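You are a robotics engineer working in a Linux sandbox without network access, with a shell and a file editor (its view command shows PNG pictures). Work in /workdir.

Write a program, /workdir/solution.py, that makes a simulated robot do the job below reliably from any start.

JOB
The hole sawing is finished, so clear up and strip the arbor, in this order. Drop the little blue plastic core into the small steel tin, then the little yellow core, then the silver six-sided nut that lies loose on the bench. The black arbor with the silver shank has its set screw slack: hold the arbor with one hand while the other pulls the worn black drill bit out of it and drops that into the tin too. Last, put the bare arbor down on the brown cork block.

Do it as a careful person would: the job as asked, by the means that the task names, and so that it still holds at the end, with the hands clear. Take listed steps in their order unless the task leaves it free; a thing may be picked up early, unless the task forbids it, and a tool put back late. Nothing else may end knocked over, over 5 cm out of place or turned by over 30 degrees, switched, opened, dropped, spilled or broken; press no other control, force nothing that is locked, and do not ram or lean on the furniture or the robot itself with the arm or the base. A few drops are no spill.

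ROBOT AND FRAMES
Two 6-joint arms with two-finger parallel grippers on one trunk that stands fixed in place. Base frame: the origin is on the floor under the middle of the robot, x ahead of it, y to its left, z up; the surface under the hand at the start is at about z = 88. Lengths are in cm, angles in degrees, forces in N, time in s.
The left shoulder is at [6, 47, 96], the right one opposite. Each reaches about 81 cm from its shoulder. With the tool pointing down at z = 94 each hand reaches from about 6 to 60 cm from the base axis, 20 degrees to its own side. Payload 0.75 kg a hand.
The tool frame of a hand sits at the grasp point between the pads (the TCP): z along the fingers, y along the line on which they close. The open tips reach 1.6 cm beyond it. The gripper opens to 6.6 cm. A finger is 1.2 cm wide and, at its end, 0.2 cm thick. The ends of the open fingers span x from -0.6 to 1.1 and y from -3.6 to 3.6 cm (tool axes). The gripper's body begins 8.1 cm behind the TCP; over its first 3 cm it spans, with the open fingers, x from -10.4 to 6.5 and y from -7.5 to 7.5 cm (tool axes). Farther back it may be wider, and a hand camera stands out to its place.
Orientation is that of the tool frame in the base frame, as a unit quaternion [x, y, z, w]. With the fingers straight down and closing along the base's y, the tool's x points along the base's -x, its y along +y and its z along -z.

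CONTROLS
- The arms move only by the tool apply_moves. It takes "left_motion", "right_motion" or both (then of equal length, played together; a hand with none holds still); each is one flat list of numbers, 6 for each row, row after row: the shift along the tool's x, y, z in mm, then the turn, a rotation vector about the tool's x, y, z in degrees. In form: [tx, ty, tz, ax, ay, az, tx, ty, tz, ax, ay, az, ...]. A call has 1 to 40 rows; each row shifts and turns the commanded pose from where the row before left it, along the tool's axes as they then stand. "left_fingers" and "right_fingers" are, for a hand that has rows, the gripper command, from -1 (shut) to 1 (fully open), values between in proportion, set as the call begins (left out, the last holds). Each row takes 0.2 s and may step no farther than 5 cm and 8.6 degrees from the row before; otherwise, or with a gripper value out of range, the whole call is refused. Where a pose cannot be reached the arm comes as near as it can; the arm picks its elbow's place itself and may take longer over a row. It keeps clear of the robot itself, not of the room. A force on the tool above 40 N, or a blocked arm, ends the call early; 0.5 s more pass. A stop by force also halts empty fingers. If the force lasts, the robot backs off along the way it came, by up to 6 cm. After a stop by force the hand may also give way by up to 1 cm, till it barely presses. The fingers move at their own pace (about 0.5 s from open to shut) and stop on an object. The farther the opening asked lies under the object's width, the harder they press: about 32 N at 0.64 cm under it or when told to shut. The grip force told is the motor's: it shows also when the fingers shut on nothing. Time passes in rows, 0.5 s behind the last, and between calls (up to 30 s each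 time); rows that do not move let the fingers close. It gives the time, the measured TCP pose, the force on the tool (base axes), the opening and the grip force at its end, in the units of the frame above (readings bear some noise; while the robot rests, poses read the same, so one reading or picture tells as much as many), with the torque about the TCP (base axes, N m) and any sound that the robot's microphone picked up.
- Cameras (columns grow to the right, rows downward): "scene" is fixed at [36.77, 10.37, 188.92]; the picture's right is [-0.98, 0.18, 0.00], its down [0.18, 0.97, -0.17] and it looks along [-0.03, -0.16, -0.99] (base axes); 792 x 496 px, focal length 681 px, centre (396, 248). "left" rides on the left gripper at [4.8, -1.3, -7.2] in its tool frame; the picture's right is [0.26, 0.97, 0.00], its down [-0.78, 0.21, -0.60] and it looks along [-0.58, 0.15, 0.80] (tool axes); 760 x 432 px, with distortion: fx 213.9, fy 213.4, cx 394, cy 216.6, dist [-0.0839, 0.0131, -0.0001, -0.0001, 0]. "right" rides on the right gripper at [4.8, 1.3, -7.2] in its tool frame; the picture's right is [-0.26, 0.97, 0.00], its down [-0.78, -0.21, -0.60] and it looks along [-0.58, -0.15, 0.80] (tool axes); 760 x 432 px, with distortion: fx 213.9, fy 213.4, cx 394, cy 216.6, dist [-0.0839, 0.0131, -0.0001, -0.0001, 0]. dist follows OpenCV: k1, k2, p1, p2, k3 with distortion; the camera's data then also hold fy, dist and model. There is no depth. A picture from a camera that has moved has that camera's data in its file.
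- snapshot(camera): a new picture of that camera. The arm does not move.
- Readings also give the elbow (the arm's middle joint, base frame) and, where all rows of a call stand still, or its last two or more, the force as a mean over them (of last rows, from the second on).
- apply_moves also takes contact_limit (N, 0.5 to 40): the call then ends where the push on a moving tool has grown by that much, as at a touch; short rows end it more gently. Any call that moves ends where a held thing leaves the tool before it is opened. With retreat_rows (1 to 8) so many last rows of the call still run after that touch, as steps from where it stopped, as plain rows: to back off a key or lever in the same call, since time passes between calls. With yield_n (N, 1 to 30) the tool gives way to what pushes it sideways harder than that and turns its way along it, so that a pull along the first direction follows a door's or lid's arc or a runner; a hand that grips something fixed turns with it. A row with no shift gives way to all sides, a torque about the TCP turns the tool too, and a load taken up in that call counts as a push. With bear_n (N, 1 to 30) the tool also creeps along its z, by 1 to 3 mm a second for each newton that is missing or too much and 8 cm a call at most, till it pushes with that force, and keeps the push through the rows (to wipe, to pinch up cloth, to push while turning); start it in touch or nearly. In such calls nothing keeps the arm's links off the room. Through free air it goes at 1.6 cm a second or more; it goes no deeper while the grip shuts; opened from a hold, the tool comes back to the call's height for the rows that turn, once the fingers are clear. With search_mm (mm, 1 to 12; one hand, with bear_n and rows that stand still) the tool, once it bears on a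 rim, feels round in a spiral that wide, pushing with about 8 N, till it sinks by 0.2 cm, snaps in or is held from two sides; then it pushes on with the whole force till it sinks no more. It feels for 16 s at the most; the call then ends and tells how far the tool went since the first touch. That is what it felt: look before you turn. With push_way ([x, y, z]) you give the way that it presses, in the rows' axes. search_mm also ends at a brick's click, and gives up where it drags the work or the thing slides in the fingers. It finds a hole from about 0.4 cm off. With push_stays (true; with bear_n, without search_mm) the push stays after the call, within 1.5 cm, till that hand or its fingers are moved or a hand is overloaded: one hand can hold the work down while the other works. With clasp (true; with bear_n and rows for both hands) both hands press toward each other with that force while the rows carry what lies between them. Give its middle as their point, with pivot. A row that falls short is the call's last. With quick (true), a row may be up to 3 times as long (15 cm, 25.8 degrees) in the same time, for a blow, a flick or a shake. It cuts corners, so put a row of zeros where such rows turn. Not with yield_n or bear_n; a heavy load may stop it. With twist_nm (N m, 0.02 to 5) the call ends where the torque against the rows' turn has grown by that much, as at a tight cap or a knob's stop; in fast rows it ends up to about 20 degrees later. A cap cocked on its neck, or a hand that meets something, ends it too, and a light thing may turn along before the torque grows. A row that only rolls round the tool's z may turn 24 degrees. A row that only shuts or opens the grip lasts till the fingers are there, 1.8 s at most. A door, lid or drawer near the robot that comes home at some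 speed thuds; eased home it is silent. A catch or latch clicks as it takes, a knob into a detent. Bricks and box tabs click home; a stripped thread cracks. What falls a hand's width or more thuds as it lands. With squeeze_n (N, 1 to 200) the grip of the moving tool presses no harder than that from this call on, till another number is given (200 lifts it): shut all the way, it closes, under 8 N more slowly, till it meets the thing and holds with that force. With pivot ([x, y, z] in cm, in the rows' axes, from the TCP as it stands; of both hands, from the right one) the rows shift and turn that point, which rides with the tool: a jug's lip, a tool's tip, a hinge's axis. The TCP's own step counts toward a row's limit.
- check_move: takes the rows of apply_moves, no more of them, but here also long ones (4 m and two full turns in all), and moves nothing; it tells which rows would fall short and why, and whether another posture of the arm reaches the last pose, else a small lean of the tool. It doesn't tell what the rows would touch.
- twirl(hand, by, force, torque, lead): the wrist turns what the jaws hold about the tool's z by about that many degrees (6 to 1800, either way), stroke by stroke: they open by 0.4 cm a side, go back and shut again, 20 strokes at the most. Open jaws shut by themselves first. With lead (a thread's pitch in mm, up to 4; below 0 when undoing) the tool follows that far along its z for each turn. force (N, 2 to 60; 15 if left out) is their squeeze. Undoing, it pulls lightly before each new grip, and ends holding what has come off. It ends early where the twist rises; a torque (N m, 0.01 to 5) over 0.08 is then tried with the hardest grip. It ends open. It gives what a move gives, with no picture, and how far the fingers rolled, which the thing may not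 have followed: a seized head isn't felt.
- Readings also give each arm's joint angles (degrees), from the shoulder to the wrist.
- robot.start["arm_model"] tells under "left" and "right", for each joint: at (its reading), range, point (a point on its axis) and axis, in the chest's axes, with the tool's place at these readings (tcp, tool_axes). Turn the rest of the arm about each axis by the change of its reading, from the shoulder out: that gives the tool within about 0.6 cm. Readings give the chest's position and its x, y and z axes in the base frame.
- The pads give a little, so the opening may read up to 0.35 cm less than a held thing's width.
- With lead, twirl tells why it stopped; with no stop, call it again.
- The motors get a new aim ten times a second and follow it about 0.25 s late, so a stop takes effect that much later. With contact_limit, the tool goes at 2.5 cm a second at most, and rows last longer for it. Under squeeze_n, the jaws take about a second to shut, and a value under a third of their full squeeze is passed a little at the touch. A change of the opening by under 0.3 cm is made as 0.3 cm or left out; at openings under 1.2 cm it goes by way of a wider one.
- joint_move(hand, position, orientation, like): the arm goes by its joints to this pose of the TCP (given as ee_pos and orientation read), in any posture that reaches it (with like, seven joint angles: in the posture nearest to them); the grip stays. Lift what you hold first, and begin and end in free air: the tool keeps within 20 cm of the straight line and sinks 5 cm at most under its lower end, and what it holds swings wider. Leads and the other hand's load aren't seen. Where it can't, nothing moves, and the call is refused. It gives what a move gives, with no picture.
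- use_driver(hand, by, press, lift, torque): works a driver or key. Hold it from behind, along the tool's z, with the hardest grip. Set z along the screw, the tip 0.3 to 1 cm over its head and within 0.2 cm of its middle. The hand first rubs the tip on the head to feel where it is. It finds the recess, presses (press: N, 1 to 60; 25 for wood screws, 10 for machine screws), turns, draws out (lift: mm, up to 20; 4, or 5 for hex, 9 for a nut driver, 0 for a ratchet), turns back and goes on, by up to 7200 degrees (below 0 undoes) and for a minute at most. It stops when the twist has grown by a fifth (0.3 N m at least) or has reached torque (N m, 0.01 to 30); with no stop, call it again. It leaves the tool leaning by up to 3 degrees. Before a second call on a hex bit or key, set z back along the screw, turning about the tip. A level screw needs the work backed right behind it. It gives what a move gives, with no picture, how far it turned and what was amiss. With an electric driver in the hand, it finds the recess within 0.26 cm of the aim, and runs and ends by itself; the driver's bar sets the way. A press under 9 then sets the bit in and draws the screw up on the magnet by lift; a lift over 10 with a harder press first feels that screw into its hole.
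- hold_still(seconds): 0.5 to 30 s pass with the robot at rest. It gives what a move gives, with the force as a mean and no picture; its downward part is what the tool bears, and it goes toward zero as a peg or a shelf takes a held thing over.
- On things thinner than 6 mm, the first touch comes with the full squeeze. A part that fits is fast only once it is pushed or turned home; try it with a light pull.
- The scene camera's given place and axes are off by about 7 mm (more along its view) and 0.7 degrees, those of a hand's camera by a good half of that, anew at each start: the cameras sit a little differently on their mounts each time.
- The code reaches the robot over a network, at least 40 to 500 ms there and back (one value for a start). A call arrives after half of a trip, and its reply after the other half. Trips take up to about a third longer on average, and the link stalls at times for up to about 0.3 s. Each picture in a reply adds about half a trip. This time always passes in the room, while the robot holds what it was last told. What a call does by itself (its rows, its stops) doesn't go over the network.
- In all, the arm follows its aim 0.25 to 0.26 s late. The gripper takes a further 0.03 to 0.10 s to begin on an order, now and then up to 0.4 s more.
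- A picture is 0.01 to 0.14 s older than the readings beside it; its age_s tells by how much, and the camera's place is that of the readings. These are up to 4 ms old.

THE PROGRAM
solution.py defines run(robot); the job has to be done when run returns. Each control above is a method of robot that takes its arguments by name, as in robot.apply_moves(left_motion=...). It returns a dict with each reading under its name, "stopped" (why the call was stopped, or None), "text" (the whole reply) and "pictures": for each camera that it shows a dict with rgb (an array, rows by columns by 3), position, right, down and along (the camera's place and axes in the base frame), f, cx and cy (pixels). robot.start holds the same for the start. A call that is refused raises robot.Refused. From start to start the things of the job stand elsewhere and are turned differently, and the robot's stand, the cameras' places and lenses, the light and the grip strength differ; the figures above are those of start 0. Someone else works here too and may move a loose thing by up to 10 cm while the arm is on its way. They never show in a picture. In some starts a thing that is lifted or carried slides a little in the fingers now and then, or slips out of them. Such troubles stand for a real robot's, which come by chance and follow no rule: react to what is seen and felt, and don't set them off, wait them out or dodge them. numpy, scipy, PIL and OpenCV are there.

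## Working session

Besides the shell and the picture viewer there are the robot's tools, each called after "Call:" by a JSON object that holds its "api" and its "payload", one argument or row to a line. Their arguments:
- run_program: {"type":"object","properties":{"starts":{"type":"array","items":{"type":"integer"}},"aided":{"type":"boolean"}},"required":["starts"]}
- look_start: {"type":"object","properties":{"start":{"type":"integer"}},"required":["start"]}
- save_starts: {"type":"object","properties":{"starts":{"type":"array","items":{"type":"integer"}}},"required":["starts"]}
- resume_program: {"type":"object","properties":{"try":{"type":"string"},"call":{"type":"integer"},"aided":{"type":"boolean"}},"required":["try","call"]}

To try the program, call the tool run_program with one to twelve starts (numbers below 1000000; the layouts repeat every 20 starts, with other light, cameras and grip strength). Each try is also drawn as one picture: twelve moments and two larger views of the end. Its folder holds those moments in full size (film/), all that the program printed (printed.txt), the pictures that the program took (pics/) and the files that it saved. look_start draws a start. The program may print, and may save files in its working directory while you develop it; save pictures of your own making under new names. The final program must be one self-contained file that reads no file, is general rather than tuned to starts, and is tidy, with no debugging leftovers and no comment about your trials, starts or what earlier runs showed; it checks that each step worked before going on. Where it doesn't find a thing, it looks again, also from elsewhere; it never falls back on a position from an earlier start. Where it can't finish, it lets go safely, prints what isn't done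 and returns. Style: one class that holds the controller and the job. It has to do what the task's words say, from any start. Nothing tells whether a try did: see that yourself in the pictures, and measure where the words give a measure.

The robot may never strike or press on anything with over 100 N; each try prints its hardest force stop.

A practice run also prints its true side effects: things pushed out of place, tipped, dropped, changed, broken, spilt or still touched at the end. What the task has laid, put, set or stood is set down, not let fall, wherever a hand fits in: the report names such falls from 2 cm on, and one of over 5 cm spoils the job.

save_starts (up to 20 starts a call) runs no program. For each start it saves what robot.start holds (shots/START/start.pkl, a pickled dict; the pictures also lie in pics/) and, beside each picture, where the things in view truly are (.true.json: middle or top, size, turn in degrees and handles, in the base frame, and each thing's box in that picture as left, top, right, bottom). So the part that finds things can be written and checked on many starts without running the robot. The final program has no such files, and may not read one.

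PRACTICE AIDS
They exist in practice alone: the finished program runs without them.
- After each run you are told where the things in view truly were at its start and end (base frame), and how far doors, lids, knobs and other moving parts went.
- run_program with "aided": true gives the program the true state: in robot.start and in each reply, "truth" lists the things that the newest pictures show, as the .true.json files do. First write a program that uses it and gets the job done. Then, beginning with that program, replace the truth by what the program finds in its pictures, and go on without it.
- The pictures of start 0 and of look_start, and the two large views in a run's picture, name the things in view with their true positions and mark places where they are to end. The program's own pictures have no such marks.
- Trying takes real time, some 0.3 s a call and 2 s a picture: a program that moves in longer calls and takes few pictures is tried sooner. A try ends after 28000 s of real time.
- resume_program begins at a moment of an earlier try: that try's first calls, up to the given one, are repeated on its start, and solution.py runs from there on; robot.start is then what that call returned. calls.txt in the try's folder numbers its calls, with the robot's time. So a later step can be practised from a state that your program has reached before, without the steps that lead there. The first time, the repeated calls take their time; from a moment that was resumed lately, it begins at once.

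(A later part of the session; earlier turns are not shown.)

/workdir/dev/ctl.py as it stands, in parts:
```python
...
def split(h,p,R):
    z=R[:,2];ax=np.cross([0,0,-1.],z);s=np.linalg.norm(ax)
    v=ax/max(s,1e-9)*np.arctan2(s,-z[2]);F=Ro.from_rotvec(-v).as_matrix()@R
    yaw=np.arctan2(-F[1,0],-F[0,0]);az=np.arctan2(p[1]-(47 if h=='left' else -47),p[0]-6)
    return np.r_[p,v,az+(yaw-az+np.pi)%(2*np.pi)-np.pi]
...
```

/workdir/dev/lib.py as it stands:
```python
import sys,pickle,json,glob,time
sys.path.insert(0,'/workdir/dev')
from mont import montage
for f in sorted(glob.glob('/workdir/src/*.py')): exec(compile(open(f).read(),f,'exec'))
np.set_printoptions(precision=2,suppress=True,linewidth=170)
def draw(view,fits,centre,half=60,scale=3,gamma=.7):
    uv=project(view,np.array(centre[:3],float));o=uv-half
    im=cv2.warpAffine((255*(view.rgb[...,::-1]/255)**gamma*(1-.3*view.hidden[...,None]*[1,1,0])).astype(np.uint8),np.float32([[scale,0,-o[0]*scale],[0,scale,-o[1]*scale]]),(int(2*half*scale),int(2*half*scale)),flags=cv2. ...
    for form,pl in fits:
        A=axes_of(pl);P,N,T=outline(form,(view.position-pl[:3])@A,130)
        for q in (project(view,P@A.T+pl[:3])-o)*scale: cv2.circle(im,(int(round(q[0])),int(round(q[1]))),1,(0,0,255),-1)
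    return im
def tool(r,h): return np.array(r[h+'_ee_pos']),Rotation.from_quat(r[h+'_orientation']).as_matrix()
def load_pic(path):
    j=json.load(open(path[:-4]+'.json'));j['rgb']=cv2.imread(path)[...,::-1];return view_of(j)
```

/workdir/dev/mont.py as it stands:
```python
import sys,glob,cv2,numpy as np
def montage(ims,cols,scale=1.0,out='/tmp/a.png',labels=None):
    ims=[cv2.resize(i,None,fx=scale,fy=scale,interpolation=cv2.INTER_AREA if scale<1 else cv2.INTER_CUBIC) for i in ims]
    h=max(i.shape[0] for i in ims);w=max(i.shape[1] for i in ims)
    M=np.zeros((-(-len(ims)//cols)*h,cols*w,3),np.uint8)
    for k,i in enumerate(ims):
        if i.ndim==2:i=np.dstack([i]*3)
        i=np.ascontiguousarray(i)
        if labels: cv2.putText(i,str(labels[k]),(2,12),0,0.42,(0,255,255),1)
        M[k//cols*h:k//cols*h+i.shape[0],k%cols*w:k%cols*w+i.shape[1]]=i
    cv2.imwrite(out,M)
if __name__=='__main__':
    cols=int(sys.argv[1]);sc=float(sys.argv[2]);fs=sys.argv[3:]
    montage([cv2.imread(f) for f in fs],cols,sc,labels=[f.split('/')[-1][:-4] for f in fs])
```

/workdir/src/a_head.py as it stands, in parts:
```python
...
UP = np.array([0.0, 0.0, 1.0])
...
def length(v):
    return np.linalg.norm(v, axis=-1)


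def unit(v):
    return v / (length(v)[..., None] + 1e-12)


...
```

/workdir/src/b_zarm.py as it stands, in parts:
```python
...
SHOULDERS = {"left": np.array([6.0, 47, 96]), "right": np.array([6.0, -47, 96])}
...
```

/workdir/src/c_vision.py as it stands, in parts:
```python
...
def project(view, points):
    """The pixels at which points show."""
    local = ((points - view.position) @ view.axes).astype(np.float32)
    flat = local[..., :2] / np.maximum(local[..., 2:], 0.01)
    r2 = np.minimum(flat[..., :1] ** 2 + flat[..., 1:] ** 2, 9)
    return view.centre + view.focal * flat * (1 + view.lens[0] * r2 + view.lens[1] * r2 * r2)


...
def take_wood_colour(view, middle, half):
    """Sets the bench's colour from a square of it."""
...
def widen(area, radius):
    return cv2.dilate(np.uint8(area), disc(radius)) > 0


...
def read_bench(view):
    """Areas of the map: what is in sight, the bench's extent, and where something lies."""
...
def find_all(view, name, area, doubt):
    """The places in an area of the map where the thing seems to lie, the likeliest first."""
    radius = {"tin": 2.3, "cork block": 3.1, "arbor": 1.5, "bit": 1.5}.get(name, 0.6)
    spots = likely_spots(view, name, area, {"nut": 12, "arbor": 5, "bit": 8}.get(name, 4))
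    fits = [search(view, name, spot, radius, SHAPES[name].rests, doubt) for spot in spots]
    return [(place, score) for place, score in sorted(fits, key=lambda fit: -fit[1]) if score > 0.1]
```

Call:
{"api": "run_program", "payload": {
  "starts": [100,101,102,103,104,105]
}}

```text
start 100: the program ran to its end; ended at 309 s after 180 calls; force stops 0; side effects: none; picture: runs/019_start100/film.png
truly, at the start (base frame, cm): plastic core offcut middle [34.6, -10.8, 89.0], turned 109.0 degrees; small tin middle [56.2, -21.9, 91.0], turned 9.0 degrees; plastic core offcut middle [45.0, -27.5, 89.0], turned 12.0 degrees; arbor nut middle [29.9, -11.9, 88.3], turned -174.0 degrees; drill arbor middle [50.0, -9.0, 89.4], turned 0.0 degrees; worn pilot drill bit middle [50.0, -13.3, 90.2], turned 0.0 degrees; sanding block middle [34.9, 15.5, 89.5], turned 140.0 degrees; press ram middle [65.0, 55.0, 109.9], slid to -0.0 (shut 0.0, open 6.0); arbor set screw middle [50.0, -9.5, 90.9], turned to 540.0 degrees (shut 0.0, open 540.0); nut middle [55.5, -23.7, 88.8], turned 49.0 degrees; nut middle [55.0, -20.4, 88.8], turned 29.0 degrees; press lever middle [72.6, 49.7, 119.3], turned to -0.0 degrees (shut 0.0, open 125.0); nut middle [58.1, -21.6, 88.8], turned 9.0 degrees; white carriage wheel middle [62.0, 29.0, 89.5], turned -90.0 degrees; yellow carriage wheel middle [65.0, -34.0, 89.5], turned 0.0 degrees; fixings drawer middle [48.8, -31.0, 74.9], slid to 0.0 (shut 0.0, open 34.0)
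truly, at the end (base frame, cm): plastic core offcut middle [56.9, -22.6, 89.3], turned -143.0 degrees; small tin middle [56.2, -21.9, 91.0], turned 9.0 degrees; plastic core offcut middle [54.1, -22.3, 89.8], turned 58.0 degrees; arbor nut middle [55.1, -23.6, 90.3], turned 45.0 degrees; drill arbor middle [35.3, 15.7, 92.3], turned 72.0 degrees; worn pilot drill bit middle [56.1, -22.0, 91.5], turned -165.0 degrees; sanding block middle [34.9, 15.5, 89.5], turned 140.0 degrees; arbor set screw middle [35.7, 14.8, 93.6], turned to 540.0 degrees (shut 0.0, open 540.0)
truly, parts that move: press ram slides from 0 (shut) to 60 (open) mm: -0 at the start, -0 to -0 on the way, -0 at the end; arbor set screw turns from 0 (shut) to 540 (open) degrees: 540 at the start, 540 to 540 on the way, 540 at the end; press lever turns from 0 (shut) to 125 (open) degrees: -0 at the start, -0 to -0 on the way, -0 at the end; fixings drawer slides from 0 (shut) to 340 (open) mm: 0 at the start, 0 to 0 on the way, 0 at the end; loose bearing's inner race turns from 0 (shut) to 360 (open) degrees: -0 at the start, -0 to -0 on the way, -0 at the end
Trying again: the right hand has lost sight of the blue core

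start 101: the program ran to its end; ended at 236 s after 147 calls; force stops 0; side effects: none; picture: runs/019_start101/film.png
truly, at the start (base frame, cm): plastic core offcut middle [29.5, -10.3, 89.0], turned -113.0 degrees; small tin middle [49.9, -11.7, 91.0], turned -98.0 degrees; plastic core offcut middle [39.2, -0.7, 89.0], turned -7.0 degrees; arbor nut middle [25.8, 7.1, 88.3], turned 6.0 degrees; drill arbor middle [45.0, 6.0, 89.4], turned 0.0 degrees; worn pilot drill bit middle [45.0, 1.7, 90.2], turned 0.0 degrees; sanding block middle [37.2, 36.1, 89.5], turned 28.0 degrees; nut middle [48.4, -10.5, 88.8], turned -58.0 degrees; nut middle [49.6, -13.6, 88.8], turned -98.0 degrees; nut middle [51.7, -11.0, 88.8], turned -78.0 degrees; steel washer middle [55.0, 15.0, 88.1], turned -90.0 degrees; steel washer middle [56.2, 11.3, 88.1], turned -90.0 degrees; steel washer middle [55.0, 7.6, 88.1], turned -90.0 degrees; loose bearing's inner race middle [55.0, 34.0, 88.5], turned to -0.0 degrees (shut 0.0, open 360.0); ball bearing middle [55.0, 34.0, 88.5], turned -90.0 degrees; yellow carriage wheel middle [60.0, -19.0, 89.5], turned 0.0 degrees
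truly, at the end (base frame, cm): plastic core offcut middle [50.0, -11.5, 89.3], turned -133.0 degrees; small tin middle [49.8, -11.6, 91.0], turned -98.0 degrees; plastic core offcut middle [47.9, -12.5, 89.3], turned 138.0 degrees; arbor nut middle [48.7, -13.2, 90.2], turned -70.0 degrees; drill arbor middle [36.9, 35.9, 92.3], turned 107.0 degrees; worn pilot drill bit middle [49.3, -11.3, 91.6], turned 167.0 degrees; sanding block middle [37.2, 36.0, 89.5], turned 28.0 degrees; arbor set screw middle [37.3, 36.7, 93.6], turned to 540.0 degrees (shut 0.0, open 540.0); nut middle [48.3, -10.3, 88.8], turned -60.0 degrees; nut middle [49.5, -13.6, 88.8], turned -99.0 degrees; fixings drawer middle [43.8, -16.0, 74.9], slid to 0.0 (shut 0.0, open 34.0); nut middle [51.8, -10.7, 88.8], turned -80.0 degrees
truly, parts that move: loose bearing's inner race turns from 0 (shut) to 360 (open) degrees: -0 at the start, -0 to -0 on the way, -0 at the end; fixings drawer slides from 0 (shut) to 340 (open) mm: 0 at the start, 0 to 0 on the way, 0 at the end; drill vice handle turns from 0 (shut) to 1800 (open) degrees: 0 at the start, 0 to 0 on the way, 0 at the end; arbor set screw turns from 0 (shut) to 540 (open) degrees: 540 at the start, 540 to 540 on the way, 540 at the end; bit drawer slides from 0 (shut) to 340 (open) mm: 0 at the start, 0 to 0 on the way, 0 at the end

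start 102: the program ran to its end; ended at 270 s after 177 calls; force stops 0; side effects: none; picture: runs/019_start102/film.png
truly, at the start (base frame, cm): plastic core offcut middle [43.2, -17.6, 89.0], turned -140.0 degrees; small tin middle [56.6, -23.5, 91.0], turned 108.0 degrees; plastic core offcut middle [39.0, -7.7, 89.0], turned 116.0 degrees; arbor nut middle [48.3, 0.7, 88.3], turned -150.0 degrees; drill arbor middle [50.0, -9.0, 89.4], turned 0.0 degrees; worn pilot drill bit middle [50.0, -13.3, 90.2], turned 0.0 degrees; sanding block middle [44.9, 15.5, 89.5], turned 177.0 degrees; nut middle [55.3, -24.9, 88.8], turned 128.0 degrees; nut middle [56.0, -21.7, 88.8], turned 108.0 degrees; nut middle [58.5, -23.9, 88.8], turned 148.0 degrees; steel washer middle [60.0, -7.4, 88.1], turned -90.0 degrees; steel washer middle [60.0, 0.0, 88.1], turned -90.0 degrees; ball bearing middle [60.0, 19.0, 88.5], turned -90.0 degrees; loose bearing's inner race middle [60.0, 19.0, 88.5], turned to -0.0 degrees (shut 0.0, open 360.0); steel washer middle [61.2, -3.7, 88.1], turned -90.0 degrees; fixings drawer middle [48.8, -31.0, 74.9], slid to 0.0 (shut 0.0, open 34.0)
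truly, at the end (base frame, cm): plastic core offcut middle [54.9, -25.4, 90.2], turned -153.0 degrees; small tin middle [56.6, -23.5, 91.0], turned 108.0 degrees; plastic core offcut middle [57.1, -25.8, 89.4], turned 159.0 degrees; arbor nut middle [57.1, -21.9, 89.3], turned 130.0 degrees; drill arbor middle [44.9, 15.9, 92.3], turned 87.0 degrees; worn pilot drill bit middle [55.8, -23.8, 92.0], turned 26.0 degrees; sanding block middle [44.9, 15.5, 89.5], turned 177.0 degrees; arbor set screw middle [45.6, 16.6, 93.6], turned to 540.0 degrees (shut 0.0, open 540.0)
truly, parts that move: loose bearing's inner race turns from 0 (shut) to 360 (open) degrees: -0 at the start, -0 to -0 on the way, -0 at the end; fixings drawer slides from 0 (shut) to 340 (open) mm: 0 at the start, 0 to 0 on the way, 0 at the end; arbor set screw turns from 0 (shut) to 540 (open) degrees: 540 at the start, 540 to 540 on the way, 540 at the end; bit drawer slides from 0 (shut) to 340 (open) mm: 0 at the start, 0 to 0 on the way, 0 at the end; sanding disc turns from 0 (shut) to 360 (open) degrees: 0 at the start, 0 to 0 on the way, 0 at the end

start 103: the program ran to its end; ended at 254 s after 168 calls; force stops 0; side effects: none; picture: runs/019_start103/film.png
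truly, at the start (base frame, cm): plastic core offcut middle [29.3, -2.8, 89.0], turned -25.0 degrees; small tin middle [53.4, -30.1, 91.0], turned -133.0 degrees; plastic core offcut middle [54.0, -8.6, 89.0], turned 78.0 degrees; arbor nut middle [44.7, -7.9, 88.3], turned -89.0 degrees; drill arbor middle [50.0, -9.0, 89.4], turned 0.0 degrees; worn pilot drill bit middle [50.0, -13.3, 90.2], turned 0.0 degrees; sanding block middle [42.5, 21.2, 89.5], turned 153.0 degrees; nut middle [52.8, -28.3, 88.8], turned -93.0 degrees; nut middle [52.1, -31.5, 88.8], turned -133.0 degrees; nut middle [55.2, -30.5, 88.8], turned -113.0 degrees; steel washer middle [60.0, -7.4, 88.1], turned -90.0 degrees; steel washer middle [60.0, 0.0, 88.1], turned -90.0 degrees; steel washer middle [61.2, -3.7, 88.1], turned -90.0 degrees; loose bearing's inner race middle [60.0, 19.0, 88.5], turned to -0.0 degrees (shut 0.0, open 360.0); ball bearing middle [60.0, 19.0, 88.5], turned -90.0 degrees; fixings drawer middle [48.8, -31.0, 74.9], slid to 0.0 (shut 0.0, open 34.0)
truly, at the end (base frame, cm): plastic core offcut middle [53.5, -30.1, 89.3], turned -170.0 degrees; small tin middle [53.4, -30.1, 91.0], turned -133.0 degrees; plastic core offcut middle [52.7, -32.2, 90.1], turned 161.0 degrees; arbor nut middle [51.3, -29.6, 89.4], turned -153.0 degrees; drill arbor middle [42.7, 21.3, 92.3], turned 61.0 degrees; worn pilot drill bit middle [53.9, -30.7, 91.6], turned 81.0 degrees; sanding block middle [42.5, 21.2, 89.5], turned 153.0 degrees; arbor set screw middle [43.6, 21.6, 93.6], turned to 539.5 degrees (shut 0.0, open 540.0); nut middle [52.0, -31.6, 88.8], turned -132.0 degrees; nut middle [52.8, -28.2, 88.8], turned -94.0 degrees
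truly, parts that move: loose bearing's inner race turns from 0 (shut) to 360 (open) degrees: -0 at the start, -0 to -0 on the way, -0 at the end; fixings drawer slides from 0 (shut) to 340 (open) mm: 0 at the start, 0 to 0 on the way, 0 at the end; bit drawer slides from 0 (shut) to 340 (open) mm: 0 at the start, 0 to 0 on the way, 0 at the end; drill vice handle turns from 0 (shut) to 1800 (open) degrees: 0 at the start, 0 to 0 on the way, 0 at the end; arbor set screw turns from 0 (shut) to 540 (open) degrees: 540 at the start, 539.5 to 540 on the way, 539.5 at the end

start 104: the program ran to its end; ended at 254 s after 152 calls; force stops 0; side effects: none; picture: runs/019_start104/film.png
truly, at the start (base frame, cm): plastic core offcut middle [23.8, -8.1, 89.0], turned -58.0 degrees; small tin middle [52.2, -17.8, 91.0], turned -76.0 degrees; plastic core offcut middle [45.7, 4.0, 89.0], turned 101.0 degrees; arbor nut middle [39.0, 3.5, 88.3], turned -96.0 degrees; drill arbor middle [45.0, -4.0, 89.4], turned 0.0 degrees; worn pilot drill bit middle [45.0, -8.3, 90.2], turned 0.0 degrees; sanding block middle [42.5, 25.1, 89.5], turned 30.0 degrees; nut middle [50.4, -17.3, 88.8], turned -36.0 degrees; nut middle [52.7, -19.7, 88.8], turned -76.0 degrees; nut middle [53.6, -16.5, 88.8], turned -56.0 degrees; steel washer middle [55.0, -2.4, 88.1], turned -90.0 degrees; steel washer middle [55.0, 5.0, 88.1], turned -90.0 degrees; yellow carriage wheel middle [60.0, -29.0, 89.5], turned 0.0 degrees; steel washer middle [56.2, 1.3, 88.1], turned -90.0 degrees; loose bearing's inner race middle [55.0, 24.0, 88.5], turned to -0.0 degrees (shut 0.0, open 360.0); ball bearing middle [55.0, 24.0, 88.5], turned -90.0 degrees
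truly, at the end (base frame, cm): plastic core offcut middle [54.4, -18.4, 89.4], turned -124.0 degrees; small tin middle [52.2, -17.8, 91.0], turned -76.0 degrees; plastic core offcut middle [50.8, -19.4, 89.3], turned 77.0 degrees; arbor nut middle [52.5, -17.7, 89.6], turned -73.0 degrees; drill arbor middle [42.3, 25.5, 92.3], turned 121.0 degrees; worn pilot drill bit middle [51.0, -17.1, 92.3], turned 101.0 degrees; sanding block middle [42.6, 25.1, 89.5], turned 30.0 degrees; arbor set screw middle [42.5, 26.5, 93.6], turned to 540.0 degrees (shut 0.0, open 540.0); nut middle [50.3, -17.3, 88.8], turned -36.0 degrees; nut middle [52.7, -19.7, 88.8], turned -77.0 degrees; fixings drawer middle [43.8, -26.0, 74.9], slid to 0.0 (shut 0.0, open 34.0)
truly, parts that move: loose bearing's inner race turns from 0 (shut) to 360 (open) degrees: -0 at the start, -0 to -0 on the way, -0 at the end; fixings drawer slides from 0 (shut) to 340 (open) mm: 0 at the start, 0 to 0 on the way, 0 at the end; bit drawer slides from 0 (shut) to 340 (open) mm: 0 at the start, 0 to 0 on the way, 0 at the end; arbor set screw turns from 0 (shut) to 540 (open) degrees: 540 at the start, 540 to 540 on the way, 540 at the end; fitted bearing's inner race turns from 0 (shut) to 360 (open) degrees: -0 at the start, -0 to -0 on the way, -0 at the end
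Trying again: the right hand has lost sight of the blue core

start 105: the program ran to its end; ended at 308 s after 177 calls; force stops 0; side effects: none; picture: runs/019_start105/film.png
truly, at the start (base frame, cm): plastic core offcut middle [29.2, -21.6, 89.0], turned 64.0 degrees; small tin middle [53.2, -23.5, 91.0], turned 13.0 degrees; plastic core offcut middle [34.9, -5.2, 89.0], turned 172.0 degrees; arbor nut middle [32.4, -13.3, 88.3], turned -115.0 degrees; drill arbor middle [50.0, -9.0, 89.4], turned 0.0 degrees; worn pilot drill bit middle [50.0, -13.3, 90.2], turned 0.0 degrees; sanding block middle [48.5, 2.0, 89.5], turned 8.0 degrees; press ram middle [65.0, 55.0, 109.9], slid to -0.0 (shut 0.0, open 6.0); nut middle [52.6, -25.3, 88.8], turned 53.0 degrees; press lever middle [72.6, 49.7, 119.3], turned to -0.0 degrees (shut 0.0, open 125.0); nut middle [55.1, -23.1, 88.8], turned 13.0 degrees; white carriage wheel middle [62.0, 29.0, 89.5], turned -90.0 degrees; yellow carriage wheel middle [65.0, -34.0, 89.5], turned 0.0 degrees; fixings drawer middle [48.8, -31.0, 74.9], slid to 0.0 (shut 0.0, open 34.0); loose bearing's inner race middle [60.0, 19.0, 88.5], turned to -0.0 degrees (shut 0.0, open 360.0); ball bearing middle [60.0, 19.0, 88.5], turned -90.0 degrees
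truly, at the end (base frame, cm): plastic core offcut middle [53.2, -23.7, 89.3], turned -118.0 degrees; small tin middle [53.2, -23.5, 91.0], turned 13.0 degrees; plastic core offcut middle [51.9, -25.4, 90.1], turned -29.0 degrees; drill arbor middle [48.4, 2.0, 92.3], turned 62.0 degrees; worn pilot drill bit middle [52.4, -23.9, 91.7], turned 126.0 degrees; sanding block middle [48.5, 2.0, 89.5], turned 8.0 degrees; arbor set screw middle [49.3, 2.3, 93.6], turned to 540.0 degrees (shut 0.0, open 540.0)
truly, parts that move: press ram slides from 0 (shut) to 60 (open) mm: -0 at the start, -0 to -0 on the way, -0 at the end; press lever turns from 0 (shut) to 125 (open) degrees: -0 at the start, -0 to -0 on the way, -0 at the end; fixings drawer slides from 0 (shut) to 340 (open) mm: 0 at the start, 0 to 0 on the way, 0 at the end; loose bearing's inner race turns from 0 (shut) to 360 (open) degrees: -0 at the start, -0 to -0 on the way, -0 at the end; drill vice handle turns from 0 (shut) to 1800 (open) degrees: 0 at the start, 0 to 0 on the way, 0 at the end; bit drawer slides from 0 (shut) to 340 (open) mm: 0 at the start, 0 to 0 on the way, 0 at the end; arbor set screw turns from 0 (shut) to 540 (open) degrees: 540 at the start, 540 to 540 on the way, 540 at the end
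```

```bash
cd /workdir/dev && export OMP_NUM_THREADS=1 && cat > ends.py <<'E'
# per run: the last hand picture into the tin, and crops of tin and cork from the last scene picture
from lib import *
ims=[];L=[]
num=lambda x:int(x.split('/')[-1].split('_')[0])
for pre in sys.argv[1:]:
  for d in sorted(glob.glob(f'/workdir/runs/{pre}*')):
    v=load_pic(sorted(glob.glob(d+'/pics/*scene.png'),key=num)[-1]);take_wood_colour(v,(48,0),18);seen,ext,cl=read_bench(v);P={}
    for n,half,h in (('tin',32,'right'),('cork block',50,'left')):
        r=[p for p,s in find_all(v,n,ext,0.05) if length(p[:3]-SHOULDERS[h])<76]
        P[n]=r[0] if r else np.r_[45,0,88.,0,0,0];ims.append(draw(v,[],P[n],half,105/half,0.9));L.append(d.split('start')[-1])
    w=load_pic(sorted(glob.glob(d+'/pics/*right.png'),key=num)[-1]);ims.append(draw(w,[],P['tin']-[0,0,4,0,0,0],75,105/75,0.7));L.append('hand')
montage(ims,6,labels=L)
E
python3 ends.py 019
```

```text
(no output)
```

View /tmp/a.png

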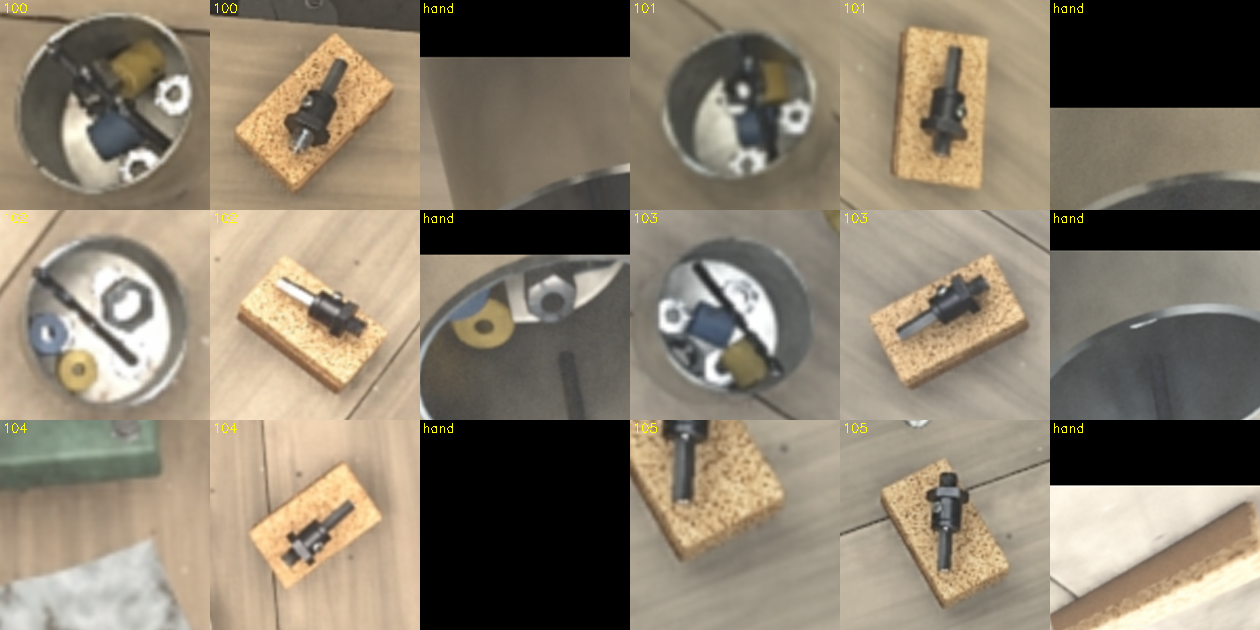

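```bash
cd /workdir/dev && export OMP_NUM_THREADS=1 && cat > ends.py <<'E'
# per run: crops of tin and cork from the last scene picture, and the best hand picture into the tin after the nut
from lib import *
ims=[];L=[]
num=lambda x:int(x.split('/')[-1].split('_')[0])
for pre in sys.argv[1:]:
  for d in sorted(glob.glob(f'/workdir/runs/{pre}*')):
    fs=sorted(glob.glob(d+'/pics/*scene.png'),key=num);v=load_pic(fs[-1]);P={}
    for n,half,h,f in (('tin',32,'right',fs[1]),('cork block',50,'left',fs[-1])):
        u=load_pic(f);take_wood_colour(u,(48,0),18);seen,ext,cl=read_bench(u)
        r=[p for p,s in find_all(u,n,widen(ext,1),0.05) if length(p[:3]-SHOULDERS[h])<76]
        P[n]=r[0] if r else np.r_[45,0,88.,0,0,0];ims.append(draw(v,[],P[n],half,105/half,0.9));L.append(d.split('start')[-1])
    W=[load_pic(f) for f in sorted(glob.glob(d+'/pics/*right.png'),key=num)[-3:]]
    w=max(W,key=lambda w:unit(w.position-P['tin'][:3])[2]*(abs(project(w,P['tin'][:3]-4*UP)-w.centre)<200).all())
    ims.append(draw(w,[],P['tin']-[0,0,4,0,0,0],75,105/75,0.7));L.append('hand')
montage(ims,6,labels=L)
E
python3 ends.py 019_start104 019_start105; cp /tmp/a.png /tmp/b.png; python3 - <<'E'
import sys;sys.path.insert(0,'/workdir/dev')
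from lib import *
num=lambda x:int(x.split('/')[-1].split('_')[0])
d='/workdir/runs/019_start105';ims=[];L=[]
for f in sorted(glob.glob(d+'/pics/*scene.png'),key=num)[1:]:
    ims.append(draw(load_pic(f),[],np.r_[53.5,-24,92.],34,3,.9));L.append(str(num(f)))
for f in sorted(glob.glob(d+'/pics/*right.png'),key=num):
    w=load_pic(f)
    if length((w.position-[53.2,-23.5,0])[:2])<11 and num(f)>85: ims.append(draw(w,[],np.r_[53.2,-23.5,91.],102,1,.7));L.append('h'+str(num(f)))
montage(ims,6,labels=L)
E
```

```text
(no output)
```

View /tmp/a.png

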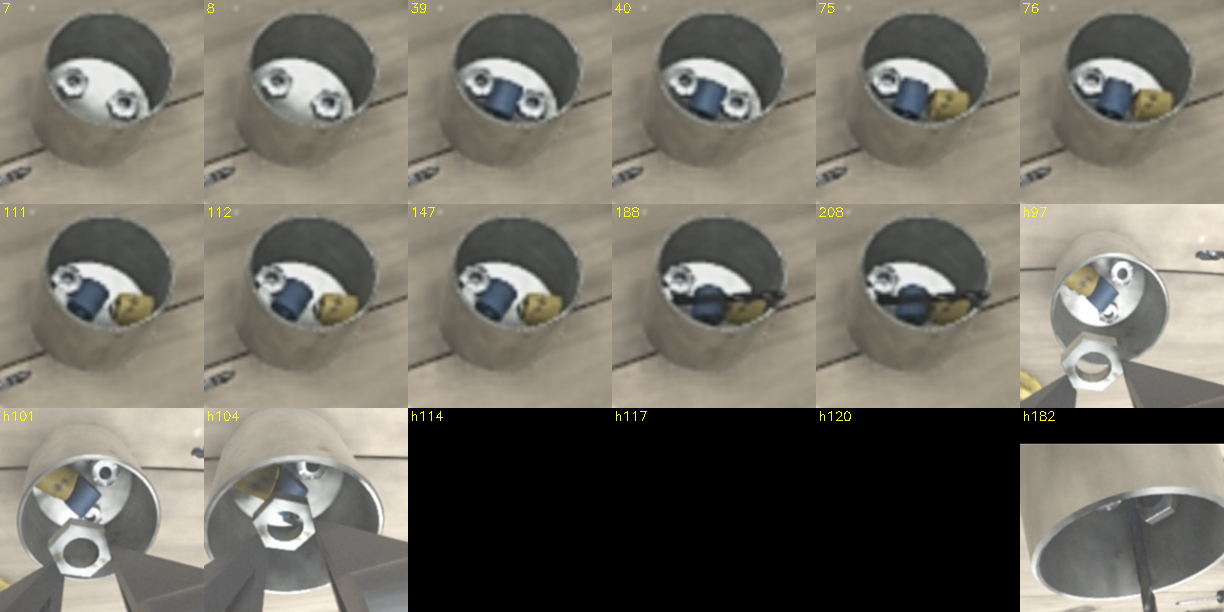

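Call:
{"api": "run_program", "payload": {
  "starts": [106,107,108,109,110,111,112]
}}

```text
start 106: the program ran to its end; ended at 250 s after 159 calls; force stops 0; side effects: none; picture: runs/020_start106/film.png
truly, at the start (base frame, cm): plastic core offcut middle [30.7, -13.2, 89.0], turned -97.0 degrees; small tin middle [50.0, -21.1, 91.0], turned 19.0 degrees; plastic core offcut middle [44.6, 3.8, 89.0], turned 161.0 degrees; arbor nut middle [39.0, -4.8, 88.3], turned 169.0 degrees; drill arbor middle [45.0, -4.0, 89.4], turned 0.0 degrees; worn pilot drill bit middle [45.0, -8.3, 90.2], turned 0.0 degrees; sanding block middle [39.2, 18.3, 89.5], turned 168.0 degrees; nut middle [48.6, -19.9, 88.8], turned 39.0 degrees; nut middle [49.6, -23.0, 88.8], turned 59.0 degrees; steel washer middle [55.0, 5.0, 88.1], turned -90.0 degrees; nut middle [51.8, -20.5, 88.8], turned 19.0 degrees; steel washer middle [55.0, -2.4, 88.1], turned -90.0 degrees; steel washer middle [56.2, 1.3, 88.1], turned -90.0 degrees; ball bearing middle [55.0, 24.0, 88.5], turned -90.0 degrees; loose bearing's inner race middle [55.0, 24.0, 88.5], turned to -0.0 degrees (shut 0.0, open 360.0); fixings drawer middle [43.8, -26.0, 74.9], slid to 0.0 (shut 0.0, open 34.0)
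truly, at the end (base frame, cm): plastic core offcut middle [48.0, -21.7, 89.3], turned 165.0 degrees; small tin middle [50.0, -21.1, 91.0], turned 19.0 degrees; plastic core offcut middle [51.8, -22.3, 89.3], turned 82.0 degrees; arbor nut middle [49.5, -20.5, 89.6], turned -127.0 degrees; drill arbor middle [39.5, 18.5, 92.3], turned 72.0 degrees; worn pilot drill bit middle [48.9, -20.8, 92.0], turned 94.0 degrees; sanding block middle [39.3, 18.2, 89.5], turned 168.0 degrees; arbor set screw middle [40.3, 19.0, 93.6], turned to 540.0 degrees (shut 0.0, open 540.0); nut middle [48.4, -19.7, 88.8], turned 43.0 degrees; nut middle [49.7, -23.3, 88.8], turned 59.0 degrees; nut middle [51.6, -20.4, 89.1], turned 24.0 degrees; bit drawer middle [43.8, 26.0, 74.9], slid to 0.0 (shut 0.0, open 34.0); fixings drawer middle [43.8, -26.0, 74.9], slid to 0.0 (shut 0.0, open 34.0)
truly, parts that move: loose bearing's inner race turns from 0 (shut) to 360 (open) degrees: -0 at the start, -0 to -0 on the way, -0 at the end; fixings drawer slides from 0 (shut) to 340 (open) mm: 0 at the start, 0 to 0 on the way, 0 at the end; bit drawer slides from 0 (shut) to 340 (open) mm: 0 at the start, 0 to 0 on the way, 0 at the end; sanding disc turns from 0 (shut) to 360 (open) degrees: 0 at the start, 0 to 0 on the way, 0 at the end; sander switch turns from -13 (shut) to 13 (open) degrees: -13 at the start, -13 to -13 on the way, -13 at the end; arbor set screw turns from 0 (shut) to 540 (open) degrees: 540 at the start, 540 to 540 on the way, 540 at the end; fitted bearing's inner race turns from 0 (shut) to 360 (open) degrees: -0 at the start, -0 to -0 on the way, -0 at the end
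Trying again: the right hand has lost sight of the yellow core

start 107: the program ran to its end; ended at 239 s after 143 calls; force stops 0; side effects: none; picture: runs/020_start107/film.png
truly, at the start (base frame, cm): plastic core offcut middle [37.6, -1.3, 89.0], turned -128.0 degrees; small tin middle [47.9, -22.4, 91.0], turned 115.0 degrees; plastic core offcut middle [38.6, -6.0, 89.0], turned 110.0 degrees; arbor nut middle [26.2, 2.4, 88.3], turned 4.0 degrees; drill arbor middle [45.0, -4.0, 89.4], turned 0.0 degrees; worn pilot drill bit middle [45.0, -8.3, 90.2], turned 0.0 degrees; sanding block middle [48.8, 14.4, 89.5], turned -35.0 degrees; nut middle [47.1, -20.7, 88.8], turned 115.0 degrees; nut middle [46.8, -24.0, 88.8], turned 135.0 degrees; nut middle [49.8, -22.6, 88.8], turned 155.0 degrees; steel washer middle [55.0, 5.0, 88.1], turned -90.0 degrees; steel washer middle [55.0, -2.4, 88.1], turned -90.0 degrees; steel washer middle [56.2, 1.3, 88.1], turned -90.0 degrees; yellow carriage wheel middle [60.0, -29.0, 89.5], turned 0.0 degrees; loose bearing's inner race middle [55.0, 24.0, 88.5], turned to -0.0 degrees (shut 0.0, open 360.0); ball bearing middle [55.0, 24.0, 88.5], turned -90.0 degrees
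truly, at the end (base frame, cm): plastic core offcut middle [45.8, -22.1, 89.3], turned 72.0 degrees; small tin middle [47.9, -22.4, 91.0], turned 115.0 degrees; plastic core offcut middle [48.6, -24.7, 89.4], turned -60.0 degrees; arbor nut middle [49.6, -22.5, 89.5], turned 141.0 degrees; drill arbor middle [48.7, 14.2, 92.3], turned 77.0 degrees; worn pilot drill bit middle [47.9, -22.5, 91.5], turned 153.0 degrees; sanding block middle [48.9, 14.4, 89.5], turned -35.0 degrees; nut middle [46.7, -24.1, 88.8], turned 138.0 degrees; nut middle [47.0, -20.5, 88.8], turned 114.0 degrees; arbor set screw middle [49.2, 13.3, 93.6], turned to 540.0 degrees (shut 0.0, open 540.0); nut middle [49.9, -22.5, 88.8], turned 155.0 degrees; fixings drawer middle [43.8, -26.0, 74.9], slid to 0.0 (shut 0.0, open 34.0); bit drawer middle [43.8, 26.0, 74.9], slid to 0.0 (shut 0.0, open 34.0)
truly, parts that move: loose bearing's inner race turns from 0 (shut) to 360 (open) degrees: -0 at the start, -0 to -0 on the way, -0 at the end; fixings drawer slides from 0 (shut) to 340 (open) mm: 0 at the start, 0 to 0 on the way, 0 at the end; bit drawer slides from 0 (shut) to 340 (open) mm: 0 at the start, 0 to 0 on the way, 0 at the end; arbor set screw turns from 0 (shut) to 540 (open) degrees: 540 at the start, 540 to 540 on the way, 540 at the end; fitted bearing's inner race turns from 0 (shut) to 360 (open) degrees: -0 at the start, -0 to -0 on the way, -0 at the end

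start 108: the program ran to its end; ended at 236 s after 140 calls; force stops 0; side effects: none; picture: runs/020_start108/film.png
truly, at the start (base frame, cm): plastic core offcut middle [30.9, -7.5, 89.0], turned 83.0 degrees; small tin middle [57.1, -12.0, 91.0], turned -121.0 degrees; plastic core offcut middle [40.5, 7.5, 89.0], turned 107.0 degrees; arbor nut middle [36.0, -3.3, 88.3], turned -22.0 degrees; drill arbor middle [50.0, 1.0, 89.4], turned 0.0 degrees; worn pilot drill bit middle [50.0, -3.3, 90.2], turned 0.0 degrees; sanding block middle [33.4, 25.1, 89.5], turned 79.0 degrees; arbor set screw middle [50.0, 0.5, 90.9], turned to 540.0 degrees (shut 0.0, open 540.0); nut middle [56.1, -13.6, 88.8], turned -121.0 degrees; nut middle [56.2, -10.3, 88.8], turned -81.0 degrees; nut middle [59.0, -12.0, 88.8], turned -101.0 degrees; steel washer middle [60.0, 10.0, 88.1], turned -90.0 degrees; steel washer middle [60.0, 2.6, 88.1], turned -90.0 degrees; steel washer middle [61.2, 6.3, 88.1], turned -90.0 degrees; fixings drawer middle [48.8, -21.0, 74.9], slid to 0.0 (shut 0.0, open 34.0)
truly, at the end (base frame, cm): plastic core offcut middle [55.0, -11.8, 89.3], turned 148.0 degrees; small tin middle [57.1, -12.0, 91.0], turned -121.0 degrees; plastic core offcut middle [57.0, -12.0, 89.3], turned 148.0 degrees; arbor nut middle [57.6, -14.1, 89.5], turned -19.0 degrees; drill arbor middle [33.8, 24.9, 92.3], turned 179.0 degrees; worn pilot drill bit middle [57.1, -12.1, 91.5], turned 151.0 degrees; sanding block middle [33.4, 25.1, 89.5], turned 79.0 degrees; arbor set screw middle [34.5, 25.5, 93.6], turned to 540.0 degrees (shut 0.0, open 540.0)
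truly, parts that move: arbor set screw turns from 0 (shut) to 540 (open) degrees: 540 at the start, 540 to 540 on the way, 540 at the end; fixings drawer slides from 0 (shut) to 340 (open) mm: 0 at the start, 0 to 0 on the way, 0 at the end; loose bearing's inner race turns from 0 (shut) to 360 (open) degrees: -0 at the start, -0 to -0 on the way, -0 at the end; bit drawer slides from 0 (shut) to 340 (open) mm: 0 at the start, 0 to 0 on the way, 0 at the end

start 109: the program ran to its end; ended at 300 s after 148 calls; force stops 0; side effects: none; picture: runs/020_start109/film.png
truly, at the start (base frame, cm): plastic core offcut middle [29.5, -11.1, 89.0], turned 68.0 degrees; small tin middle [53.7, -20.3, 91.0], turned -168.0 degrees; plastic core offcut middle [45.6, -0.1, 89.0], turned 78.0 degrees; arbor nut middle [37.9, 10.4, 88.3], turned -77.0 degrees; drill arbor middle [50.0, 1.0, 89.4], turned 0.0 degrees; worn pilot drill bit middle [50.0, -3.3, 90.2], turned 0.0 degrees; sanding block middle [37.6, 21.4, 89.5], turned -123.0 degrees; arbor set screw middle [50.0, 0.5, 90.9], turned to 540.0 degrees (shut 0.0, open 540.0); nut middle [51.8, -20.7, 88.8], turned -168.0 degrees; nut middle [54.3, -18.5, 88.8], turned -128.0 degrees; nut middle [55.0, -21.7, 88.8], turned -148.0 degrees; steel washer middle [60.0, 10.0, 88.1], turned -90.0 degrees; steel washer middle [60.0, 2.6, 88.1], turned -90.0 degrees; steel washer middle [61.2, 6.3, 88.1], turned -90.0 degrees
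truly, at the end (base frame, cm): plastic core offcut middle [55.4, -19.5, 89.3], turned -59.0 degrees; small tin middle [53.7, -20.3, 91.0], turned -168.0 degrees; plastic core offcut middle [52.9, -22.2, 89.3], turned 114.0 degrees; arbor nut middle [52.6, -19.9, 89.3], turned -95.0 degrees; drill arbor middle [37.3, 21.5, 92.3], turned 149.0 degrees; worn pilot drill bit middle [53.6, -20.4, 91.5], turned 81.0 degrees; sanding block middle [37.6, 21.4, 89.5], turned -123.0 degrees; arbor set screw middle [37.0, 22.4, 93.6], turned to 540.0 degrees (shut 0.0, open 540.0); nut middle [51.8, -20.7, 88.8], turned -168.0 degrees
truly, parts that move: arbor set screw turns from 0 (shut) to 540 (open) degrees: 540 at the start, 540 to 540 on the way, 540 at the end; fixings drawer slides from 0 (shut) to 340 (open) mm: 0 at the start, 0 to 0 on the way, 0 at the end; drill vice handle turns from 0 (shut) to 1800 (open) degrees: 0 at the start, 0 to 0 on the way, 0 at the end; bit drawer slides from 0 (shut) to 340 (open) mm: 0 at the start, 0 to 0 on the way, 0 at the end; loose bearing's inner race turns from 0 (shut) to 360 (open) degrees: -0 at the start, -0 to -0 on the way, -0 at the end

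start 110: the program ran to its end; ended at 242 s after 142 calls; force stops 0; side effects: none; picture: runs/020_start110/film.png
truly, at the start (base frame, cm): plastic core offcut middle [42.2, -15.6, 89.0], turned 134.0 degrees; small tin middle [53.9, -20.2, 91.0], turned 129.0 degrees; plastic core offcut middle [35.2, -11.4, 89.0], turned -109.0 degrees; arbor nut middle [30.4, 4.6, 88.3], turned 56.0 degrees; drill arbor middle [50.0, 1.0, 89.4], turned 0.0 degrees; worn pilot drill bit middle [50.0, -3.3, 90.2], turned 0.0 degrees; sanding block middle [36.6, 24.0, 89.5], turned -135.0 degrees; nut middle [52.7, -18.7, 88.8], turned 129.0 degrees; nut middle [53.2, -22.0, 88.8], turned 149.0 degrees; nut middle [55.8, -19.9, 88.8], turned 169.0 degrees; steel washer middle [60.0, 10.0, 88.1], turned -90.0 degrees; steel washer middle [60.0, 2.6, 88.1], turned -90.0 degrees; steel washer middle [61.2, 6.3, 88.1], turned -90.0 degrees; fixings drawer middle [48.8, -21.0, 74.9], slid to 0.0 (shut 0.0, open 34.0)
truly, at the end (base frame, cm): plastic core offcut middle [55.4, -21.8, 89.3], turned 48.0 degrees; small tin middle [53.9, -20.2, 91.0], turned 129.0 degrees; plastic core offcut middle [51.7, -21.1, 89.3], turned -69.0 degrees; arbor nut middle [53.5, -20.4, 89.6], turned -26.0 degrees; drill arbor middle [37.2, 23.4, 92.3], turned 141.0 degrees; worn pilot drill bit middle [52.5, -20.3, 91.9], turned 119.0 degrees; sanding block middle [36.7, 23.9, 89.5], turned -136.0 degrees; arbor set screw middle [38.2, 23.5, 93.6], turned to 540.0 degrees (shut 0.0, open 540.0); nut middle [52.7, -18.5, 88.8], turned 127.0 degrees; nut middle [53.3, -22.4, 88.8], turned 146.0 degrees
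truly, parts that move: fixings drawer slides from 0 (shut) to 340 (open) mm: 0 at the start, 0 to 0 on the way, 0 at the end; bit drawer slides from 0 (shut) to 340 (open) mm: 0 at the start, 0 to 0 on the way, 0 at the end; loose bearing's inner race turns from 0 (shut) to 360 (open) degrees: -0 at the start, -0 to -0 on the way, -0 at the end; arbor set screw turns from 0 (shut) to 540 (open) degrees: 540 at the start, 540 to 540 on the way, 540 at the end

start 111: the program ran to its end; ended at 229 s after 148 calls; force stops 0; side effects: none; picture: runs/020_start111/film.png
truly, at the start (base frame, cm): plastic core offcut middle [29.9, 4.8, 89.0], turned 68.0 degrees; small tin middle [61.7, -7.8, 91.0], turned 108.0 degrees; plastic core offcut middle [45.0, 12.8, 89.0], turned -96.0 degrees; arbor nut middle [33.7, 15.6, 88.3], turned 138.0 degrees; drill arbor middle [45.0, 6.0, 89.4], turned 0.0 degrees; worn pilot drill bit middle [45.0, 1.7, 90.2], turned 0.0 degrees; sanding block middle [38.3, 26.9, 89.5], turned 158.0 degrees; arbor set screw middle [45.0, 5.5, 90.9], turned to 540.0 degrees (shut 0.0, open 540.0); steel washer middle [55.0, 15.0, 88.1], turned -90.0 degrees; steel washer middle [55.0, 7.6, 88.1], turned -90.0 degrees; ball bearing middle [55.0, 34.0, 88.5], turned -90.0 degrees; loose bearing's inner race middle [55.0, 34.0, 88.5], turned to -0.0 degrees (shut 0.0, open 360.0); steel washer middle [56.2, 11.3, 88.1], turned -90.0 degrees; nut middle [60.4, -9.2, 88.8], turned 128.0 degrees; nut middle [61.1, -6.0, 88.8], turned 108.0 degrees; yellow carriage wheel middle [60.0, -19.0, 89.5], turned 0.0 degrees
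truly, at the end (base frame, cm): plastic core offcut middle [63.8, -6.3, 89.6], turned -138.0 degrees; small tin middle [62.1, -7.9, 91.0], turned 110.0 degrees; plastic core offcut middle [62.7, -9.1, 89.8], turned -93.0 degrees; arbor nut middle [60.5, -7.5, 89.6], turned 7.0 degrees; drill arbor middle [38.5, 27.2, 92.3], turned 67.0 degrees; worn pilot drill bit middle [61.2, -9.0, 92.0], turned 157.0 degrees; sanding block middle [38.3, 26.8, 89.5], turned 158.0 degrees; arbor set screw middle [39.4, 27.6, 93.6], turned to 540.0 degrees (shut 0.0, open 540.0)
truly, parts that move: arbor set screw turns from 0 (shut) to 540 (open) degrees: 540 at the start, 540 to 540 on the way, 540 at the end; loose bearing's inner race turns from 0 (shut) to 360 (open) degrees: -0 at the start, -0 to -0 on the way, -0 at the end; fixings drawer slides from 0 (shut) to 340 (open) mm: 0 at the start, 0 to 0 on the way, 0 at the end; bit drawer slides from 0 (shut) to 340 (open) mm: 0 at the start, 0 to 0 on the way, 0 at the end; sanding disc turns from 0 (shut) to 360 (open) degrees: 0 at the start, 0 to 0 on the way, 0 at the end

start 112: the program ran to its end; ended at 275 s after 162 calls; force stops 0; side effects: none; picture: runs/020_start112/film.png
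truly, at the start (base frame, cm): plastic core offcut middle [29.6, -21.6, 89.0], turned 53.0 degrees; small tin middle [49.9, -26.0, 91.0], turned 68.0 degrees; plastic core offcut middle [26.1, -1.7, 89.0], turned 16.0 degrees; arbor nut middle [37.2, -12.3, 88.3], turned -24.0 degrees; drill arbor middle [45.0, -4.0, 89.4], turned 0.0 degrees; worn pilot drill bit middle [45.0, -8.3, 90.2], turned 0.0 degrees; sanding block middle [40.7, 26.4, 89.5], turned -44.0 degrees; arbor set screw middle [45.0, -4.5, 90.9], turned to 540.0 degrees (shut 0.0, open 540.0); nut middle [48.0, -26.3, 88.8], turned 88.0 degrees; nut middle [50.6, -24.3, 88.8], turned 68.0 degrees; nut middle [51.1, -27.5, 88.8], turned 108.0 degrees; steel washer middle [55.0, 5.0, 88.1], turned -90.0 degrees; steel washer middle [55.0, -2.4, 88.1], turned -90.0 degrees; steel washer middle [56.2, 1.3, 88.1], turned -90.0 degrees; yellow carriage wheel middle [60.0, -29.0, 89.5], turned 0.0 degrees; ball bearing middle [55.0, 24.0, 88.5], turned -90.0 degrees
truly, at the end (base frame, cm): plastic core offcut middle [50.8, -26.5, 89.3], turned -78.0 degrees; small tin middle [50.6, -26.6, 91.0], turned 71.0 degrees; plastic core offcut middle [50.0, -28.6, 89.3], turned 5.0 degrees; arbor nut middle [49.0, -26.7, 90.1], turned 115.0 degrees; drill arbor middle [41.2, 26.3, 92.3], turned 45.0 degrees; worn pilot drill bit middle [50.2, -27.2, 91.9], turned 94.0 degrees; sanding block middle [40.7, 26.4, 89.5], turned -44.0 degrees; arbor set screw middle [41.2, 25.4, 93.6], turned to 540.0 degrees (shut 0.0, open 540.0); nut middle [48.4, -26.8, 88.8], turned 98.0 degrees; nut middle [52.0, -28.2, 88.8], turned 110.0 degrees; fixings drawer middle [43.8, -26.0, 74.9], slid to 0.0 (shut 0.0, open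 34.0)
truly, parts that move: arbor set screw turns from 0 (shut) to 540 (open) degrees: 540 at the start, 540 to 540 on the way, 540 at the end; fixings drawer slides from 0 (shut) to 340 (open) mm: 0 at the start, 0 to 0 on the way, 0 at the end; bit drawer slides from 0 (shut) to 340 (open) mm: 0 at the start, 0 to 0 on the way, 0 at the end; drill vice handle turns from 0 (shut) to 1800 (open) degrees: 0 at the start, 0 to 0 on the way, 0 at the end; loose bearing's inner race turns from 0 (shut) to 360 (open) degrees: -0 at the start, -0 to -0 on the way, -0 at the end; fitted bearing's inner race turns from 0 (shut) to 360 (open) degrees: -0 at the start, -0 to -0 on the way, -0 at the end
The nut slipped out of the right hand.
Trying again: the right hand is empty
```

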